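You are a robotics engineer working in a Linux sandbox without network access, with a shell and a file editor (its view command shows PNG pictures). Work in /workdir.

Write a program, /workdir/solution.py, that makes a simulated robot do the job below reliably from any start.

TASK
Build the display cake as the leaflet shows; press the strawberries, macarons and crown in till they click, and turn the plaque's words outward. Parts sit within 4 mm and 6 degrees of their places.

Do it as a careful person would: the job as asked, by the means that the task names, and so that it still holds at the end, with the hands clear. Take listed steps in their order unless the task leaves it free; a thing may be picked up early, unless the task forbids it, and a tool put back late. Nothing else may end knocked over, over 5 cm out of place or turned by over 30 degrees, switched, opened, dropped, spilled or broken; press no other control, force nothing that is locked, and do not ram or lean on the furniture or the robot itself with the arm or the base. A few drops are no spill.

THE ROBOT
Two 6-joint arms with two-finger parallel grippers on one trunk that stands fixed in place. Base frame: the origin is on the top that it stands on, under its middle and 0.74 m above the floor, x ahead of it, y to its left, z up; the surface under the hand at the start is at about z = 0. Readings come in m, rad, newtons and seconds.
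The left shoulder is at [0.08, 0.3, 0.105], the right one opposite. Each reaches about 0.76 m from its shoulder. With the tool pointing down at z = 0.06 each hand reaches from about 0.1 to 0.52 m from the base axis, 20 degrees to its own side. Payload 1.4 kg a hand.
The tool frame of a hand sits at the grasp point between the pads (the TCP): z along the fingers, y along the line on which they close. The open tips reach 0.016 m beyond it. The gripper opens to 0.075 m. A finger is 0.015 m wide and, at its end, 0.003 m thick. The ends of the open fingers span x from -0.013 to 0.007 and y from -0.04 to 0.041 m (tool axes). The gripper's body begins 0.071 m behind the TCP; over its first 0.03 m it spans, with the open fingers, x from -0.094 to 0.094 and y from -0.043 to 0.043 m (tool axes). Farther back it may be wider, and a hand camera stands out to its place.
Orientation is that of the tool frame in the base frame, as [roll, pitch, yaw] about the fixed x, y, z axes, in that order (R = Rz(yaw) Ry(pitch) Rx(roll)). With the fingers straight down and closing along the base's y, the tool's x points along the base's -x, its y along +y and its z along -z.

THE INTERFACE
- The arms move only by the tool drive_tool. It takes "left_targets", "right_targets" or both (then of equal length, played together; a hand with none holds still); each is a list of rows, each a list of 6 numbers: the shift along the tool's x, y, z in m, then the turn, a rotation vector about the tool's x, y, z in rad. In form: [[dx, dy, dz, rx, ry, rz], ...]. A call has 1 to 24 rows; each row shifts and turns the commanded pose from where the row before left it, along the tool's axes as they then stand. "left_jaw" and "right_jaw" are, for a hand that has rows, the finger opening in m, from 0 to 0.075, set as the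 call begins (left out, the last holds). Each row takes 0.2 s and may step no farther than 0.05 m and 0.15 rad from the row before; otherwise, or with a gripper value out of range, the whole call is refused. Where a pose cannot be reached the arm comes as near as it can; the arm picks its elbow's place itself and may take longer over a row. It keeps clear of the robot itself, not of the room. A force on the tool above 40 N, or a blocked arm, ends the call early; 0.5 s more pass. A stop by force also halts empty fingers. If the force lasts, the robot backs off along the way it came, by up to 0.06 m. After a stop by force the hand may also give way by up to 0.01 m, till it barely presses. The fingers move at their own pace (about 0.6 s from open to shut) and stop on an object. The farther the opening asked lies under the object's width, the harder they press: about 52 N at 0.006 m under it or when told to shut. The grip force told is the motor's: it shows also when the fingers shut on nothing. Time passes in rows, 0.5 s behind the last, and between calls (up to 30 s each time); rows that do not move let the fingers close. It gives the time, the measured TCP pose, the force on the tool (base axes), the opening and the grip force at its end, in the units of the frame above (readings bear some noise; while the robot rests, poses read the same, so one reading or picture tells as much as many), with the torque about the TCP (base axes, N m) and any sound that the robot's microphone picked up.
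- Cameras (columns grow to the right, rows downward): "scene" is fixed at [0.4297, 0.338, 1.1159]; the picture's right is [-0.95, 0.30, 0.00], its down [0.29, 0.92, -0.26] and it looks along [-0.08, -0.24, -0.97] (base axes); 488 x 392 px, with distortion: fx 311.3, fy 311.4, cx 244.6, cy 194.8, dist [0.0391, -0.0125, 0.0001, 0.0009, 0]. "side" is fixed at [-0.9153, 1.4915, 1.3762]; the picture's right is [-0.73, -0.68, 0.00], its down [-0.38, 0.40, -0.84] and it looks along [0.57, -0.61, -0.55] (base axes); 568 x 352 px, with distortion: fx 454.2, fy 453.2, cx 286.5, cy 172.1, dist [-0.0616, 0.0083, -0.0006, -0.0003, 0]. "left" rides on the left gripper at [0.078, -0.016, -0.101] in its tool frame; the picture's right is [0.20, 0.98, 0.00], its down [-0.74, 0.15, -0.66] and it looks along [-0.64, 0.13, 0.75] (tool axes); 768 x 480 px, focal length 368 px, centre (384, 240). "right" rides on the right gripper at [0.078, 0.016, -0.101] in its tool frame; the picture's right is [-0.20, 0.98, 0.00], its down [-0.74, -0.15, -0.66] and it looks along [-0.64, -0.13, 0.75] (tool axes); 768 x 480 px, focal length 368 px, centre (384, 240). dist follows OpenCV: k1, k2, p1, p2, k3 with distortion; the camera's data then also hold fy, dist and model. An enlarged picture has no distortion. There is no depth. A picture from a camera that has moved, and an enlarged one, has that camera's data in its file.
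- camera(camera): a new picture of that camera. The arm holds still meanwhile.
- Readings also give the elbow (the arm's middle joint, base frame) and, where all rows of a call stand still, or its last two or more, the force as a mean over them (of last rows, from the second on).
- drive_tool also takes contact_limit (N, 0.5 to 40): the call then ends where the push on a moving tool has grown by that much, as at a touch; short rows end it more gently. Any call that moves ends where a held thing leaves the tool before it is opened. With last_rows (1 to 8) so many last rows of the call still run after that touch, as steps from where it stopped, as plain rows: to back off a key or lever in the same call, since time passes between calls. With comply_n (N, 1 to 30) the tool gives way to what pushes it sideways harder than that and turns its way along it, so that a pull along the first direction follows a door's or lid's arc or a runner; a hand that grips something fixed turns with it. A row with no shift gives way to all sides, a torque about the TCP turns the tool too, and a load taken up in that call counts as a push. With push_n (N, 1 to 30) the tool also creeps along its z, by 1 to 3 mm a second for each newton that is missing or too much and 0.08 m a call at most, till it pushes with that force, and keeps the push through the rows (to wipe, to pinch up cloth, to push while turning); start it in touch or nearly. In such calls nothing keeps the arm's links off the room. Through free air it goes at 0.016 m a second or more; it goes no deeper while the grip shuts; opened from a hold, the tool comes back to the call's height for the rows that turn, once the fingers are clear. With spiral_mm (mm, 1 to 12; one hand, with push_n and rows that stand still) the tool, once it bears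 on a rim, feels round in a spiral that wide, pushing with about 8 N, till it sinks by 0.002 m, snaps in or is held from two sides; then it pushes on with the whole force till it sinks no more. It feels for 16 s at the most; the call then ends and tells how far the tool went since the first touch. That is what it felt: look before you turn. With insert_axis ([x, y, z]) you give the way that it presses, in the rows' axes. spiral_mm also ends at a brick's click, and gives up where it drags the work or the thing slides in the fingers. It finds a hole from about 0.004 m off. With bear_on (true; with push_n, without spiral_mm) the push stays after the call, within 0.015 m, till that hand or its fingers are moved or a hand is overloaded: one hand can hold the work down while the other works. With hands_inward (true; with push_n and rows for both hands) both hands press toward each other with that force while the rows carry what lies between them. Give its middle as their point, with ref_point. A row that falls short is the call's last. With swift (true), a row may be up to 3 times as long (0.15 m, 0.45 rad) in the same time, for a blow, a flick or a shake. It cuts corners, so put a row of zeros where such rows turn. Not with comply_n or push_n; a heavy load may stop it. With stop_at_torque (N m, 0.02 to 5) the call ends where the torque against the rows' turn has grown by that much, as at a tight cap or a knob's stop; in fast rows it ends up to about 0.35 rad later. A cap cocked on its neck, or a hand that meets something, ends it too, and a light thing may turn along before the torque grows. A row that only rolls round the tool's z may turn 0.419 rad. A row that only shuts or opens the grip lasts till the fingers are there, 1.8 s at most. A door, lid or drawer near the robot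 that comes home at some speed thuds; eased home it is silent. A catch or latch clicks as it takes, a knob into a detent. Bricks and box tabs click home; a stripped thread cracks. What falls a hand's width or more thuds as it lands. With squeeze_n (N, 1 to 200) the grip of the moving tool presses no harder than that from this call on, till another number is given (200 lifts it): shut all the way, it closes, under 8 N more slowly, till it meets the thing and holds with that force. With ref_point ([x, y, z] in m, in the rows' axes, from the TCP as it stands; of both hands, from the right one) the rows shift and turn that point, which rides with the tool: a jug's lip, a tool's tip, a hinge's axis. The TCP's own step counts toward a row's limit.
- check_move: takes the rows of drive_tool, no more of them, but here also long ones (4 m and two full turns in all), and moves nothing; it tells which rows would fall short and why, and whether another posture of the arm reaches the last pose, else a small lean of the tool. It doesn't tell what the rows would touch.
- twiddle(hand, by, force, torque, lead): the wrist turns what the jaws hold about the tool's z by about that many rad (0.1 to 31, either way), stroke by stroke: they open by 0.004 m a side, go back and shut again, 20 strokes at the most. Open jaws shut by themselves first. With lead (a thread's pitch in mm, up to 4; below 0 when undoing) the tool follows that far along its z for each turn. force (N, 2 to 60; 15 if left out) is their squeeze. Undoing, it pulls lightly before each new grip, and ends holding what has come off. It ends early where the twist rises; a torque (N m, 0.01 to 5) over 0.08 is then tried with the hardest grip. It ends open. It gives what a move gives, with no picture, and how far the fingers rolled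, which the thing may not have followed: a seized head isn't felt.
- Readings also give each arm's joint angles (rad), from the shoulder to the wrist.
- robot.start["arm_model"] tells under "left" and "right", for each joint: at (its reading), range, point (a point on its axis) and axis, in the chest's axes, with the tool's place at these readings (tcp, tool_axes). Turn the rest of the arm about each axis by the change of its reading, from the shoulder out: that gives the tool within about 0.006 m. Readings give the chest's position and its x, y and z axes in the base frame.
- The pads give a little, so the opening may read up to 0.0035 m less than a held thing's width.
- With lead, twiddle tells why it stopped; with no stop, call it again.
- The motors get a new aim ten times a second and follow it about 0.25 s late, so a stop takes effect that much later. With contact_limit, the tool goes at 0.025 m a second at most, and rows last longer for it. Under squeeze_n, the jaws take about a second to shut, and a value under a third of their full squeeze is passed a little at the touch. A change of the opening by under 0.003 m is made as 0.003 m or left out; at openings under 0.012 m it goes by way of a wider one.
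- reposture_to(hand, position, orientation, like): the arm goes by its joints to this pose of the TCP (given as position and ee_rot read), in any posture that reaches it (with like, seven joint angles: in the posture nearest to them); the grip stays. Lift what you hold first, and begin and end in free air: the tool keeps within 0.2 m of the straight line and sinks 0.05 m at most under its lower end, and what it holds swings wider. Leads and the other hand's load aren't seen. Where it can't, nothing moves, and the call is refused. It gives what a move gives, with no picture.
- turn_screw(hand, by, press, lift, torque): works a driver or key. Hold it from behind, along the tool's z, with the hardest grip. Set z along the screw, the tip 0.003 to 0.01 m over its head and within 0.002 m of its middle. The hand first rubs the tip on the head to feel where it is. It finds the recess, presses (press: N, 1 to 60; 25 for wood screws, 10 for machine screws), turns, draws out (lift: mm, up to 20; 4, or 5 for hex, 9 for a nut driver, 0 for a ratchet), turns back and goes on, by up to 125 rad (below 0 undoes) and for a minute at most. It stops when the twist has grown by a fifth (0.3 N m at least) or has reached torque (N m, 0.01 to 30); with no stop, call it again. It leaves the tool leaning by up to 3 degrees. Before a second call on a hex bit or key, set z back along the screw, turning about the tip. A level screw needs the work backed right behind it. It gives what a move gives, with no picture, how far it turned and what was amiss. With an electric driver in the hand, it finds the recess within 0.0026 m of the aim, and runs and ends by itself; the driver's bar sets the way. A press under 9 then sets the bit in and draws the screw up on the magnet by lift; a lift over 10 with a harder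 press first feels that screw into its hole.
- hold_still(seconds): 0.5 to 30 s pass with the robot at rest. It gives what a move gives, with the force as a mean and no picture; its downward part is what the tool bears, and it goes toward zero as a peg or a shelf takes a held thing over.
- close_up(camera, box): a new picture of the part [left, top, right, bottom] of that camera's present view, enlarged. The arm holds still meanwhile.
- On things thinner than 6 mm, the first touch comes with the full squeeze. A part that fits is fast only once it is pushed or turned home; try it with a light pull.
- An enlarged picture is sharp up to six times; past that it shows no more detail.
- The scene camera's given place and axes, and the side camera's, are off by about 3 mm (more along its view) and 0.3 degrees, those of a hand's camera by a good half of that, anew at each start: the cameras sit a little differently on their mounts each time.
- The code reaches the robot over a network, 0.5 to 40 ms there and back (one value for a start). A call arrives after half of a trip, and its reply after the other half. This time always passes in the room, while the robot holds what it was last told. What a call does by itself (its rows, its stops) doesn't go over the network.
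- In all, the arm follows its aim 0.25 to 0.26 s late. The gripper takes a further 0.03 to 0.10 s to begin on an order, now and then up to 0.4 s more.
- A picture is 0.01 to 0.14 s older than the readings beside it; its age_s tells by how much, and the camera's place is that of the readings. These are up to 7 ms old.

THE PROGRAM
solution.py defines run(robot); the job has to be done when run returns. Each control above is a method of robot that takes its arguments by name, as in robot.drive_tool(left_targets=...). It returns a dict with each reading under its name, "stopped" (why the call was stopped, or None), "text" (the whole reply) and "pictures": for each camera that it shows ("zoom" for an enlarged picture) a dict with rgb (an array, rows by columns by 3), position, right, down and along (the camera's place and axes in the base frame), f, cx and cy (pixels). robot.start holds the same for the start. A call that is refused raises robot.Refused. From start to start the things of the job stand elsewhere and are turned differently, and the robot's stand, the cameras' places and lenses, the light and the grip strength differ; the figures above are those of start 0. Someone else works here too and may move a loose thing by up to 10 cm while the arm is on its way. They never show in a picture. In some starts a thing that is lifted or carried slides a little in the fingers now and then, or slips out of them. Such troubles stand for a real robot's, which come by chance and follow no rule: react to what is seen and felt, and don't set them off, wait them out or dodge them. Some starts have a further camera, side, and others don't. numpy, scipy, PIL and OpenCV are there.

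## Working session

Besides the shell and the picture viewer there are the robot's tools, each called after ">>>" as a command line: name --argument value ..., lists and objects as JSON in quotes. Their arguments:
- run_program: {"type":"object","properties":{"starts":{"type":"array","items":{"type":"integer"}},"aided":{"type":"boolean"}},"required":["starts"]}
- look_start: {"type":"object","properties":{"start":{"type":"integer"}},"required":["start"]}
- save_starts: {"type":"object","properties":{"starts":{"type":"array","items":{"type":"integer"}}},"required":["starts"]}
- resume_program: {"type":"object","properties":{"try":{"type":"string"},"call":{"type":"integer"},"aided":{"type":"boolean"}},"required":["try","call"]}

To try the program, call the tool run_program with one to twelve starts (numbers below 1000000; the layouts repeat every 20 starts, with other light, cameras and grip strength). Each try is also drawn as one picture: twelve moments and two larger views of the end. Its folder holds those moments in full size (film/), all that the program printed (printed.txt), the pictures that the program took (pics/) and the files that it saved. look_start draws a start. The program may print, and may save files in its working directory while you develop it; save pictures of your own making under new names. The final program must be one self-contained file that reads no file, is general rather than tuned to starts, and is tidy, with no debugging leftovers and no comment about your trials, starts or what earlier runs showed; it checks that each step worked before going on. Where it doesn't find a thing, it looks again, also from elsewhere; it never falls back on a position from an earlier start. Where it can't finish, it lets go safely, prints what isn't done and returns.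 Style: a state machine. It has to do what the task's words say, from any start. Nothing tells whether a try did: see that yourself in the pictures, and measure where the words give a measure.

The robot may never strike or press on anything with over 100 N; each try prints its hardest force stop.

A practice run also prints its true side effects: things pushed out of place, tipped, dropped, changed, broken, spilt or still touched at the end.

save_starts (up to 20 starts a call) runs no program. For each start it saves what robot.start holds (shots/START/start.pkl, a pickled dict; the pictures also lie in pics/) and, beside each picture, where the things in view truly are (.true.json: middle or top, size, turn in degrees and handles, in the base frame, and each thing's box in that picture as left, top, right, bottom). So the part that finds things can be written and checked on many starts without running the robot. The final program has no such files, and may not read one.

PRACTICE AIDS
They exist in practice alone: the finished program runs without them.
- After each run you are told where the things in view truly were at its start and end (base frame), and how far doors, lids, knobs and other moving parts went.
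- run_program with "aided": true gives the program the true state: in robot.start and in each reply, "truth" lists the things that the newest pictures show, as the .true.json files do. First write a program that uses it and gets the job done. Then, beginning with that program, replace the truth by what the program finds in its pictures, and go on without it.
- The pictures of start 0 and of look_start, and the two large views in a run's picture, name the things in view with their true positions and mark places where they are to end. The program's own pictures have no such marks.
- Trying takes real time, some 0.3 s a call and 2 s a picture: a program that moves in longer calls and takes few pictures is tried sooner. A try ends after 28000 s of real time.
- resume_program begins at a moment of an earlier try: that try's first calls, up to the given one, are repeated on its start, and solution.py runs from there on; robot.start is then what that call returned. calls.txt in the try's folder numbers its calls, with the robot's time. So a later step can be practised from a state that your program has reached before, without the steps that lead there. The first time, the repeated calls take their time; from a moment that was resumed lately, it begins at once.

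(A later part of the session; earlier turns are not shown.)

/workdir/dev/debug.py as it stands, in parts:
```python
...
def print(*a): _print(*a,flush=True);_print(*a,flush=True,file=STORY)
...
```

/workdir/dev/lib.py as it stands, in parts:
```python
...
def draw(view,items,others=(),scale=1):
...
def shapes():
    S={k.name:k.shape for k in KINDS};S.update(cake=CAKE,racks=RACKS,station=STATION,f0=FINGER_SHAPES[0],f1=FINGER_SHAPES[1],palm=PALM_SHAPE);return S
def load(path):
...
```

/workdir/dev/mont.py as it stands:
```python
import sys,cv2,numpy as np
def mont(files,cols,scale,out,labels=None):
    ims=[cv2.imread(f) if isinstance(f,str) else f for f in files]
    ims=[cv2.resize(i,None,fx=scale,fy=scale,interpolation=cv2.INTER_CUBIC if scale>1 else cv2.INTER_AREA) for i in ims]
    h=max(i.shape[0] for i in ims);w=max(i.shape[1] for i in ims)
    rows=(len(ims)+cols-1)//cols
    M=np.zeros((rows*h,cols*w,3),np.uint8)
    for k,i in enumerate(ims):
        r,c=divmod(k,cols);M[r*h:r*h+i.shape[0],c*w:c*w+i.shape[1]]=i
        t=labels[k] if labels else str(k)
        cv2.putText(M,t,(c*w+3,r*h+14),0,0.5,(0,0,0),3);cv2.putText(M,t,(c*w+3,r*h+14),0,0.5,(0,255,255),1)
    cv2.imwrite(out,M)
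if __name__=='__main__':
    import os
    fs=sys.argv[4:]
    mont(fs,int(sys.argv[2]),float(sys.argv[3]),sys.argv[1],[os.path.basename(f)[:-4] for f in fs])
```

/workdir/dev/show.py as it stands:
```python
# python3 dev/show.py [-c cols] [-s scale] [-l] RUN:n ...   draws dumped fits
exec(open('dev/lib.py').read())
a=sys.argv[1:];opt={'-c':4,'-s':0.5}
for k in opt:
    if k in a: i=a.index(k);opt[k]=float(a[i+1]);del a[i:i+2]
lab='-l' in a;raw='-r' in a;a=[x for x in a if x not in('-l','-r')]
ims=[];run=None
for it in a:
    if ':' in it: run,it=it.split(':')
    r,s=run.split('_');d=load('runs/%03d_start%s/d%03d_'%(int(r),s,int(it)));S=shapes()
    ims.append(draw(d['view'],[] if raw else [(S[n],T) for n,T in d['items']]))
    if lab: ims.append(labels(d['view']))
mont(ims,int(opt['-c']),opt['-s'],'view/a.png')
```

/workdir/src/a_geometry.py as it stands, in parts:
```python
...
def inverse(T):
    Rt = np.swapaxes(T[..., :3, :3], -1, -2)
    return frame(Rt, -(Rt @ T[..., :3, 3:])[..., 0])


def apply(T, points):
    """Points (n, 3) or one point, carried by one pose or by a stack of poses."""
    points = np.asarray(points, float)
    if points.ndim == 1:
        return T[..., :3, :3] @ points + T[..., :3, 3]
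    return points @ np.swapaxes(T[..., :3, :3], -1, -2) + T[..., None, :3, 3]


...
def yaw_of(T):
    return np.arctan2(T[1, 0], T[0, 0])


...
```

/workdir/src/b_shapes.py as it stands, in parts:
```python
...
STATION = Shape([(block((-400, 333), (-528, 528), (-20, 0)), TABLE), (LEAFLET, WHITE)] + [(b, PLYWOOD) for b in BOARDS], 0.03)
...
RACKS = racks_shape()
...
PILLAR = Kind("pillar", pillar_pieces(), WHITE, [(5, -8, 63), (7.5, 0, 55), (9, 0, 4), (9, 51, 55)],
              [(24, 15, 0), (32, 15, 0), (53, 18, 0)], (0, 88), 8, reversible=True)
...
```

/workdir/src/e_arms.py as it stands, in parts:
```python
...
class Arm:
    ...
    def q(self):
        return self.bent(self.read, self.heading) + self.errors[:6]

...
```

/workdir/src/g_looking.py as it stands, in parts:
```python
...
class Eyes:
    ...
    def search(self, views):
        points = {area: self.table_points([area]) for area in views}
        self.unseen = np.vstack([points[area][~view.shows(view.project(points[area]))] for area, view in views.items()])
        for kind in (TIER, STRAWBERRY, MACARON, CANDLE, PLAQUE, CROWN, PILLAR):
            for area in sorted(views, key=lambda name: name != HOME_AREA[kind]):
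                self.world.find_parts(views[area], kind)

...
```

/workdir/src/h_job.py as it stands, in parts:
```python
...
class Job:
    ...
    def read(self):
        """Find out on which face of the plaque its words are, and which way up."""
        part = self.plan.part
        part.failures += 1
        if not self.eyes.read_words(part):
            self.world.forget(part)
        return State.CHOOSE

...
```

```bash
cd /workdir; head -12 runs/030_start1016/story.txt | cut -c1-260; echo ...; grep -n -i "pillar\|resurvey\|SEARCH" runs/030_start1016/story.txt | grep -v "held_\|check_" | cut -c1-220
```

```text
[   5] survey {'strawberry': 1, 'crown': 1} cake [349.4  20.9] tilts ca0 ca0 ca0 ca0 pl0 st106 st107 st109 ma38 ma2 ma37 ma39 pi5 pi5 pi87 pi9
[   5] CALIBRATE
[  84] calib left True [  1.   8.   2. -47.  -0. -39. -12.  -9.   3.  -3. -17.  -0.  -2.   2.   3.   1.   0.] [1.5 0.4 0.4 0.8 0.3 0.3] [194. 175. 147.]
[  84] CALIBRATE
[ 139] calib right True [  5.  -0.  -3. -76. -19.  23. -22. -11.   2.  -1. -12.   0.  -0.  -1.   2.   0.   0.] [0.4 0.4 0.2 0.3 0.3 0.3] [202. 185. 157.]
[ 139] CALIBRATE
[ 151] resurvey {'behind': True} {'strawberry': 1} cake [349.1  21.2] tilts ca0 ca0 ca0 ca0 pl0 st106 st107 st109 ma38 ma2 ma37 ma39 pi5 pi5 pi87 pi9 cr1
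[ 157] resurvey ('side',) {} cake [349.1  21.2] tilts ca0 ca0 ca0 ca0 pl0 st106 st107 st109 ma38 ma2 ma37 ma39 pi5 pi5 pi87 pi9 cr1 st85
[ 157] PICK left strawberry tilt 106 at [280. 483.  15.] merit -7.9 angle 70 w 30 tool tilt 36 cpu 1.8
[ 168] d010_look_strawberry q0.78 sh0.91 moved [ 0.2 -4.3 -2.8] turned 9 TRUE err [-4.8 -2.7 -0.9] tilt 98/106
[ 173]    take w 28.0 F [-0.4  0.7  2.8] shift [ 0.9 -0.  -0.5] sag [-2.9 -2.1  0.  -1.1  2.9 -0.4] lead [-2.5 10.  10.8 -7.9  8.1 -7.8]
[ 174] d011_held_strawberry w28.0 q0.60 sh0.87 moved [ 1.1 -0.6 -2.1] angle 70->78 side 1.3 TRUE err [-4.2 -1.4  0.9] tilt 105/106
...
7:[ 151] resurvey {'behind': True} {'strawberry': 1} cake [349.1  21.2] tilts ca0 ca0 ca0 ca0 pl0 st106 st107 st109 ma38 ma2 ma37 ma39 pi5 pi5 pi87 pi9 cr1
8:[ 157] resurvey ('side',) {} cake [349.1  21.2] tilts ca0 ca0 ca0 ca0 pl0 st106 st107 st109 ma38 ma2 ma37 ma39 pi5 pi5 pi87 pi9 cr1 st85
43:[ 278] resurvey  {'strawberry': 1} cake [349.1  21.3] tilts ca0 ca0 ca0 ca0 pl0 st109 ma38 ma2 ma37 ma39 pi5 pi5 pi87 pi9 cr1
52:[ 314] resurvey  {'strawberry': 1} cake [349.3  21. ] tilts ca0 ca0 ca0 ca0 pl0 ma38 ma2 ma37 ma39 pi5 pi5 pi87 pi9 cr1
62:[ 351] resurvey  {'strawberry': 1} cake [349.2  21. ] tilts ca0 ca0 ca0 ca0 pl0 ma38 ma2 ma37 ma39 pi5 pi5 pi87 pi9 cr1
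68:[ 381] resurvey  {'strawberry': 1} cake [349.3  20.9] tilts ca0 ca0 ca0 ca0 pl0 ma38 ma2 ma37 ma39 pi5 pi5 pi87 pi9 cr1
84:[ 438] SEARCH
85:[ 447] resurvey {'behind': True} {'strawberry': 1} cake [349.1  21.4] tilts ca0 ca0 ca0 ca0 pl0 ma38 ma2 ma37 ma39 pi5 pi5 pi87 pi9 cr1
86:[ 447] SEARCH
87:[ 447] resurvey ('side',) {} cake [349.1  21.4] tilts ca0 ca0 ca0 ca0 pl0 ma38 ma2 ma37 ma39 pi5 pi5 pi87 pi9 cr1 st103
96:[ 522] resurvey  {} cake [349.1  21.4] tilts ca0 ca0 ca0 ca0 pl0 ma38 ma2 ma37 ma39 pi5 pi5 pi87 pi9 cr1
113:[ 593] resurvey  {} cake [349.1  21.3] tilts ca0 ca0 ca0 ca0 pl0 ma38 ma2 ma37 ma39 pi5 pi5 pi87 pi9 cr1
168:[ 768] resurvey  {} cake [349.2  21.5] tilts ca0 ca0 ca0 ca0 pl0 pi5 pi5 pi87 pi9 cr1
169:[ 768] PICK right pillar tilt 9 at [ 434. -385.   44.] merit -0.2 angle 20 w 15 tool tilt 14 cpu 3.5
170:[ 780] d102_look_pillar q0.50 sh0.87 moved [-6.2  5.8  3.1] turned 11 TRUE err [-0.2 -1.   1.4] tilt 2/3
172:pick: the right fingers missed the pillar
174:[ 798] resurvey  {} cake [349.1  21.4] tilts ca0 ca0 ca0 ca0 pl0 pi5 pi5 pi87 cr1 pi1
175:[ 798] PICK right pillar tilt 5 at [ 333. -332.   45.] merit -0.2 angle 20 w 15 tool tilt 20 cpu 3.8
176:[ 810] d106_look_pillar q0.66 sh0.89 moved [-3.   3.3  2. ] turned 5 TRUE err [-1.4 -1.4  1.2] tilt 0/0
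187:[ 834] PICK right pillar tilt 5 at [ 454. -306.   45.] merit -0.4 angle 30 w 18 tool tilt 30 cpu 2.9
188:[ 840] d113_look_pillar q0.88 sh0.90 moved [-2.6  2.1  1.6] turned 5 TRUE err [-1.4 -1.3  0.3] tilt 0/0
199:[ 864] PICK right pillar tilt 1 at [ 521. -335.   35.] merit -0.5 angle 30 w 18 tool tilt 29 cpu 1.5
200:[ 870] d120_look_pillar q0.78 sh0.97 moved [-14.4  12.6  12. ] turned 1 TRUE err [-2.5 -1.2  1.2] tilt 1/0
201:[ 871] d121_look_pillar q0.88 sh0.96 moved [-1.2  0.4  0.4] turned 1 TRUE err [-3.6 -0.8  1.6] tilt 1/0
212:[ 893] SEARCH
213:[ 903] resurvey {'behind': True} {} cake [349.2  21.4] tilts ca0 ca0 ca0 ca0 pl0 pi87 cr1
214:[ 903] SEARCH
215:[ 911] resurvey ('side',) {} cake [349.2  21.4] tilts ca0 ca0 ca0 ca0 pl0 pi87 cr1
216:[ 911] SEARCH
217:[ 911] SEARCH
218:[ 911] resurvey {'behind': True} {} cake [349.   21.5] tilts ca0 ca0 ca0 ca0 pl0 pi87 cr1
219:[ 911] SEARCH
220:[ 911] resurvey ('side',) {} cake [349.   21.5] tilts ca0 ca0 ca0 ca0 pl0 pi87 cr1
221:[ 911] SEARCH
222:[ 911] SEARCH
224:[ 911] resurvey  {} cake [349.   21.5] tilts ca0 ca0 ca0 ca0 pl0 pi87 cr1
241:[ 978] resurvey  {} cake [349.1  21.5] tilts ca0 ca0 ca0 ca0 pi87 cr1
244:Not done: pillar, tier, crown, candle, candle, candle, candle
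```

```bash
cd /workdir && cat > dev/t60.py <<'E'
exec(open('dev/lib.py').read())
fs=sorted(glob.glob('runs/030_start1016/d*_scene_*.pkl'))[:3]
ims=[]
for f in fs:
    d=load(f);S=shapes()
    items=[(S[n],T) for n,T in d['items']]+[(RACKS,d['station']),(STATION,d['station'])]
    ims.append(draw(d['view'],items,scale=1.5))
for n,T in d['items']:
    if n=='pillar': print(apply(T,PILLAR.shape.centre),apply(inverse(d['station'])@T,PILLAR.shape.centre))
print(d['view'].eye,d['station'][:2,3],yaw_of(d['station']))
import json
j=json.load(open('runs/030_start1016/pics/000_scene.json'));print(j['position'],j['along'],j['f'])
st=pickle.load(open('dev/stations.pkl','rb'));print(st[16])
mont(ims,2,1,'view/a.png')
E
python3 dev/t60.py; python3 - <<'E'
import glob,json,numpy as np
L={}
for f in glob.glob('/workdir/runs/*/pics/000_scene.json')+glob.glob('/workdir/shots/*/pics/000_scene.json'):
    j=json.load(open(f));L[f.split('/')[-3].split('start')[-1]]=round(np.degrees(np.arcsin(-j['along'][2])))
print(sorted(L.items(),key=lambda x:x[1])[:16],len(L))
E
```

```text
[ 0.4535 -0.3064  0.0447] [ 0.0585 -0.3218  0.0447]
[ 0.3329 -0.3324  0.0452] [-0.0634 -0.3409  0.0452]
[ 0.7407 -0.3975  0.0106] [ 0.34   -0.4292  0.0106]
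[ 0.434  -0.3849  0.0443] [ 0.0346 -0.3991  0.0443]
[-0.7757  1.0925  1.0594] [0.3768 0.0116] 0.05685714285714319
[-0.7752, 1.0926, 1.0556] [0.6115, -0.5781, -0.5402] 523.4
[[ 0.9981 -0.0612  0.      0.3806]
 [ 0.0612  0.9981  0.      0.0214]
 [ 0.      0.      1.      0.    ]
 [ 0.      0.      0.      1.    ]]
[('1016', 33), ('9', 34), ('50', 53), ('30', 66), ('2030', 67), ('41', 67), ('1', 68), ('10', 68), ('1002', 69), ('51', 69), ('38', 69), ('45', 70), ('1006', 70), ('47', 70), ('22', 70), ('17', 70)] 70
```

View /workdir/view/a.png

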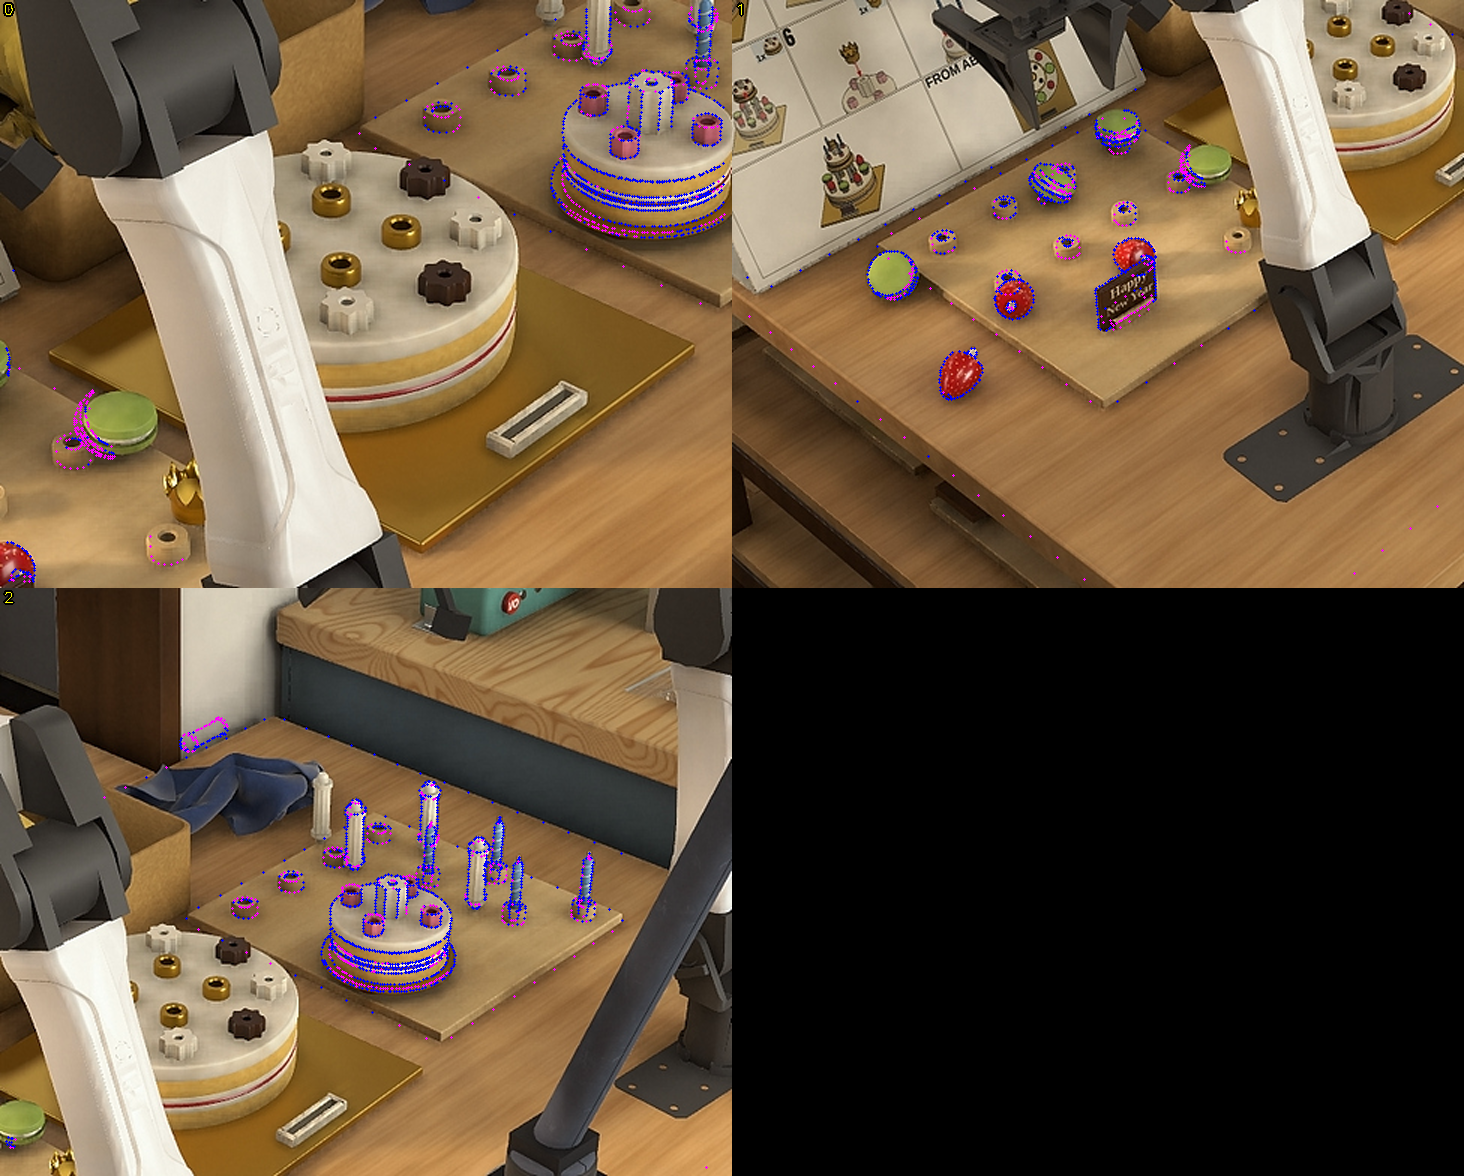

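```bash
cd /workdir; sed -n '44,83p' runs/030_start1016/story.txt | sed 's/ sag \[.*//' | cut -c1-170; sed -n '170,173p' runs/030_start1016/story.txt | cut -c1-200
```

```text
[ 278] PICK left strawberry tilt 109 at [291. 306.  24.] merit -13.4 angle 140 w 30 tool tilt 31 cpu 0.6
[ 284] d028_look_strawberry q0.59 sh0.80 moved [-0.6 -2.2  0. ] turned 4 TRUE err [-2.9 -2.3 -0.1] tilt 107/107
[ 289]    take w 28.6 F [-1.3 -0.6  0.4] shift [0.5 0.6 0.6]
[ 291] d029_held_strawberry w28.6 q0.73 sh0.98 moved [-3.4  0.9  5.2] angle 140->141 side 2.0 TRUE err [ 2.6  1.1 -2.3] tilt 108/106
[ 291] HAND_OVER right  merit -5.9 angle 30 w 30 tool tilt 86 cpu 0.4
[ 301] d030_offered_strawberry w28.6 q0.33 sh0.93 moved [5.5 0.4 7. ] angle 30->28 side 1.1 TRUE err [-1.  1. -0.] tilt 69/69
[ 304]    LAG right [  5.4  -8.2 -11.1] of 9.0
hand_over: the right hand has met something
[ 314] resurvey  {'strawberry': 1} cake [349.3  21. ] tilts ca0 ca0 ca0 ca0 pl0 ma38 ma2 ma37 ma39 pi5 pi5 pi87 pi9 cr1
[ 314] d034_held_strawberry w28.6 q0.69 sh0.88 moved [0.2 0.1 0.2] angle 141->141 side 2.1 TRUE err [ 0.5  2.7 -4. ] tilt 126/125
[ 314] HAND_OVER right  merit -6.2 angle 30 w 30 tool tilt 81 cpu 0.4
[ 332] d035_offered_strawberry w28.3 q0.28 sh0.88 moved [5.1 0.5 7.9] angle 30->28 side 1.0 TRUE err [-2.1  1.2 -0. ] tilt 77/77
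[ 335]    LAG right [ 2.5 -7.6 -2.7] of 9.0
[ 336]    LAG right [ 3.  -5.2 -3. ] of 9.0
[ 337]    LAG right [ 4.5 -3.4 -3.4] of 9.0
hand_over: the right fingers missed the strawberry
[ 341]    LAG right [-7.4  9.1 22.7] of 25.0
recover: the right hand has met something
[ 351] resurvey  {'strawberry': 1} cake [349.2  21. ] tilts ca0 ca0 ca0 ca0 pl0 ma38 ma2 ma37 ma39 pi5 pi5 pi87 pi9 cr1
[ 351] d039_held_strawberry w28.3 q0.68 sh0.85 moved [0.1 0.2 0.4] angle 141->140 side 1.9 TRUE err [-0.   3.  -4.7] tilt 127/124
[ 351] HAND_OVER right  merit -6.2 angle 30 w 30 tool tilt 63 cpu 0.4
[ 367] d040_offered_strawberry w28.3 q0.32 sh0.93 moved [5.1 0.8 6.6] angle 30->29 side 1.9 TRUE err [-2.6 -0.   0. ] tilt 71/71
[ 370]    LAG right [ 3.5 -6.9  5.7] of 9.0
hand_over: the right hand has met something
[ 381] resurvey  {'strawberry': 1} cake [349.3  20.9] tilts ca0 ca0 ca0 ca0 pl0 ma38 ma2 ma37 ma39 pi5 pi5 pi87 pi9 cr1
[ 381] d044_held_strawberry w28.3 q0.70 sh0.85 moved [-0.6 -0.1 -0.2] angle 140->140 side 2.3 TRUE err [ 0.3  2.3 -4.9] tilt 125/123
[ 381] SET_DOWN
[ 402] PICK left strawberry tilt 90 at [167. 170.  15.] merit -9.5 angle 60 w 30 tool tilt 30 cpu 0.6
[ 407] d045_look_strawberry q0.73 sh0.96 moved [-6.2  1.8 -0.5] turned 17 TRUE err [-3.8 -0.2  1.6] tilt 106/106
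[ 411]    take w 28.6 F [-0.1  1.2  2.8] shift [ 0.2 -0.1 -0.2]
[ 412] d046_held_strawberry w28.6 q0.58 sh0.88 moved [ 0.  -0.1 -1.5] angle 70->71 side 1.9 TRUE err [-2.1 -0.6  1.9] tilt 106/106
[ 412] PLACE left seat 3 merit -9.0 angle 71 w 31 tool tilt 71 cpu 0.3
[ 420] d047_seat sh 0.78 n 45 [-0.2  0.2  0.2  1.9 -1.7 -1.1]
[ 420] d048_held_strawberry w28.6 q0.59 sh0.88 moved [ 0.8 -0.4  0.8] angle 71->71 side 1.7 TRUE err [-2.4 -1.5  0.8] tilt 1/1
[ 421] d049_seat sh 0.85 n 88 [-1.  -0.2  0.3  4.8  1.6 -2.6]
[ 421] d050_held_strawberry w28.6 q0.56 sh0.83 moved [-1.2 -0.3 -0.1] angle 71->72 side 1.9 TRUE err [-2.3 -1.3  0.9] tilt 0/0
[ 429]    bear 2N 1.9, 6N 0.6, 2N 1.8
[ 429]    lower True [ -0.1  -0.7   1.8 -22.   14.5  -6.1]
[ 433]    >> heard: snap
[ 435]    bear 2N 1.8, 10N -1.1, 16N -2.1, 19N -4.1*, 1N 0.5
[ 780] d102_look_pillar q0.50 sh0.87 moved [-6.2  5.8  3.1] turned 11 TRUE err [-0.2 -1.   1.4] tilt 2/3
[ 782]    LAG right [-4.7  0.6  4.6] of 9.0 sag [  0.8  11.1  -2.3 -13.4  -0.9  -1.9] lead [-2.3 17.3 -6.1 -9.2  2.4  6.7]
pick: the right fingers missed the pillar
[ 788] REVIEW
```

```bash
cd /workdir && cat > dev/t61.py <<'E'
import glob,re,collections
rows=[]
for f in sorted(glob.glob('runs/0[23]*_start*/story.txt')):
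    L=open(f).read().split('\n');ang=None;kind=None
    for i,l in enumerate(L):
        m=re.search(r'_held_(\w+) .*angle \S+->(\S+)',l)
        if m: kind,ang=m[1],int(m[2])
        m=re.search(r'HAND_OVER (\w+) +merit (\S+) angle (\S+)',l)
        if m:
            res='ok';lag=0;mv=''
            for x in L[i+1:i+10]:
                if '_held_' in x: break
                if 'LAG' in x and 'of 9' in x: lag+=1
                if 'offered' in x: mv=re.search(r'd\d+',x)[0]
                if x.startswith('hand_over'): res=x[15:45];break
            rows.append((kind,round(ang/10)*10,int(m[3]),res,lag,f.split('/')[1].replace('start','')[1:]+mv))
c=collections.defaultdict(list)
for k,a,b,res,lag,f in rows: c[k,a,b].append('.' if res=='ok' and not lag else 'L(%s)'%f if res=='ok' else 'X(%s %s)'%(f,res.split()[2][:6]))
for k in sorted(c): print(k,''.join(c[k]))
E
python3 dev/t61.py; python3 dev/show.py -c 3 -s 0.55 30_1016:30 35 40
```

```text
('crown', -110, 30) .
('crown', -100, 40) X(21_23d111 doesn')X(21_23d116 doesn').
('macaron', -180, 10) .
('macaron', -180, 20) .
('macaron', -170, 10) .
('macaron', -160, 20) .
('macaron', -160, 30) .
('macaron', -120, 10) .
('macaron', -120, 20) .
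('macaron', -110, 20) ..
('pillar', -100, 30) ..
('pillar', -90, 20) ..
('pillar', -80, 20) .
('pillar', -80, 30) .
('pillar', -70, 20) ..
('pillar', -70, 30) .
('pillar', -60, 40) .
('pillar', 90, 20) L(30_1001d094)
('pillar', 90, 30) L(30_1006d089)
('pillar', 100, 20) .
('pillar', 100, 30) .
('pillar', 100, 40) .
('pillar', 110, 20) .
('pillar', 110, 30) ...
('plaque', -80, 20) .
('plaque', 90, 20) L(25_21d041)
('strawberry', -140, 10) .....
('strawberry', -140, 20) .
('strawberry', -140, 30) .
('strawberry', -130, 10) .......
('strawberry', -130, 20) .....
('strawberry', -120, 10) .......
('strawberry', -120, 20) ..........
('strawberry', -120, 30) ....
('strawberry', -110, 20) ...
('strawberry', -110, 30) ...
('strawberry', -110, 40) .
('strawberry', -70, 20) X(30_1016d060 missed)
('strawberry', 120, 40) X(21_24 was)
('strawberry', 140, 20) .X(30_1018d020 missed)X(30_1018d025 has).
('strawberry', 140, 30) ..X(30_1016d030 has)X(30_1016d035 missed)X(30_1016d040 has)
('strawberry', 150, 20) ........
('strawberry', 150, 30) ..
('strawberry', 160, 30) ..
```

View /workdir/view/a.png

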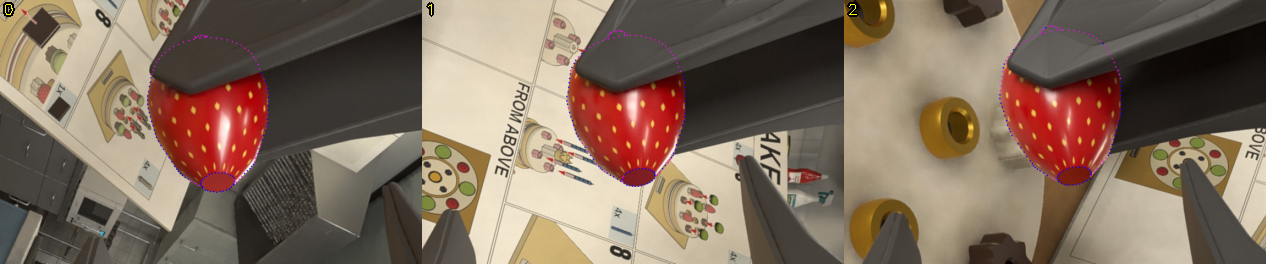

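```bash
cd /workdir && cat > dev/t62.py <<'E'
import glob,re,collections,numpy as np
c=collections.defaultdict(list)
for f in sorted(glob.glob('runs/0[23]*_start*/story.txt')):
    L=open(f).read().split('\n')
    for i,l in enumerate(L):
        m=re.search(r'_held_(\w+) w(\S+) q.*moved \[(.*?)\] angle (\S+)->(\S+)',l)
        if m and 'take w' in L[i-1]:
            v=np.array(m[3].split(),float);c[m[1],round(int(m[4])/30)*30].append((v@[-0.6,0,0.8],v@[0.8,0,0.6],float(m[2])))
for k in sorted(c):
    a=np.array(c[k])
    if len(a)>3: print(k,len(a),'along %.1f+-%.1f across %.1f+-%.1f w %.1f'%(np.median(a[:,0]),a[:,0].std(),np.median(a[:,1]),a[:,1].std(),np.median(a[:,2])))
E
python3 dev/t62.py; cat dev/t56.py | head -30
```

```text
('candle', 30) 79 along -0.3+-1.1 across -0.5+-0.7 w 7.0
('candle', 60) 12 along -1.7+-0.9 across -0.7+-0.7 w 7.0
('crown', 30) 19 along -1.1+-1.1 across -0.4+-0.7 w 28.8
('macaron', -120) 4 along 0.6+-1.2 across 0.2+-0.6 w 36.0
('macaron', 0) 22 along 1.0+-1.0 across 0.4+-0.6 w 36.6
('macaron', 30) 68 along 1.0+-0.9 across 0.2+-0.8 w 36.7
('macaron', 60) 5 along -1.1+-0.6 across -0.4+-0.7 w 36.3
('pillar', -90) 5 along 0.2+-1.0 across 0.2+-1.0 w 16.5
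('pillar', -60) 4 along 0.4+-0.6 across 0.1+-0.5 w 16.4
('pillar', 30) 81 along 0.1+-0.8 across 0.0+-0.7 w 16.6
('pillar', 90) 5 along -0.6+-0.5 across 0.6+-0.4 w 16.3
('pillar', 120) 4 along 0.3+-0.9 across 0.3+-1.8 w 16.2
('plaque', 0) 16 along 0.0+-0.5 across -0.2+-0.5 w 5.1
('plaque', 30) 18 along -0.0+-3.2 across -0.5+-4.2 w 5.1
('strawberry', -150) 6 along -0.1+-0.8 across -0.2+-0.5 w 28.1
('strawberry', -120) 41 along -0.5+-1.7 across -0.4+-0.8 w 28.5
('strawberry', 0) 20 along -0.0+-1.0 across -0.4+-0.6 w 28.4
('strawberry', 30) 49 along -0.2+-1.0 across -0.3+-0.5 w 28.2
('strawberry', 60) 18 along -0.5+-0.9 across -0.4+-0.6 w 28.1
('strawberry', 90) 11 along -1.5+-1.2 across -0.7+-1.0 w 28.2
('strawberry', 150) 17 along 0.1+-2.7 across -0.4+-0.6 w 28.3
('tier', 30) 23 along -0.3+-0.9 across -0.9+-0.6 w 24.8
# pre-pick look benchmark; FLIP=1 also tries with the prior turned end for end
exec(open('dev/lib.py').read())
import os
np.set_printoptions(precision=1)
from multiprocessing import Pool
def tl(T): return np.degrees(angle_between(T[:3,2],UP))
def look(d,prior):
    w=World();w.station=d['station'];w.cake=d['bodies'][0][1];k=d['kind'];KS={id(x.shape):x for x in KINDS}
    w.parts=[Part(KS[id(s)],T) for s,T in d['bodies'][2:]]
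    part=min((p for p in w.parts if p.kind is k),key=lambda p:np.linalg.norm(p.middle-apply(d['pose'],k.shape.centre)));part.pose=prior
    e=Eyes.__new__(Eyes);e.world=w;e.body=type('B',(),dict(hand_view=lambda s,a,p=None:d['view']))()
    ok=e.part_from_hand(None,part);return ok,part.pose
def job(run):
    r,s=run.split('_');d1=D(run,1);ck=[t for t in d1['truth'] if 'display' in t['name']][0];C=d1['bodies'][0][1]@inverse(true_cake([ck]));out=[]
    for f in sorted(glob.glob('runs/%03d_start%s/d*_look*.pkl'%(int(r),s))):
        if not any(k in f for k in KS): continue
        d=load(f);k=d['kind'];P=d['extra']['prior'];ok,N=look(d,P);cen=lambda P:apply(P,k.shape.centre-0.0025*UP*(k is CANDLE))
        F=look(d,flipped(k,N))[1] if os.environ.get('FLIP') else N
        L=[t for t in d['truth'] if k.name in t['name']];t=min(L,key=lambda t:np.linalg.norm(apply(C,t['centre'])-cen(N))) if L else None
        if t is not None and np.linalg.norm(apply(C,t['centre'])-cen(N))>.03: t=None
        def err(P):
            if t is None: return np.nan,np.nan
            a=tl(P);return np.linalg.norm(cen(P)-apply(C,t['centre']))*1000,min(abs(a-t['tilt']),abs(180-a-t['tilt']) if k is PILLAR else 999)
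        out.append((run,f.split('/')[-1][1:4],k.name,ok,err(P),err(d['pose']),err(N),np.degrees(angle_between(F[:3,2],N[:3,2])),np.degrees(angle_between(N[:3,2],d['pose'][:3,2])),tl(N),np.degrees(angle_between(N[:3,2],d['view'].eye-cen(N)))))
    return out
KS=sys.argv[1].split(',') if sys.argv[1]!='all' else [k.name for k in KINDS]
if __name__=='__main__':
  R=sum(Pool(2).map(job,sys.argv[2:]),[])
  for k in KINDS:
    X=[r for r in R if r[2]==k.name]
```

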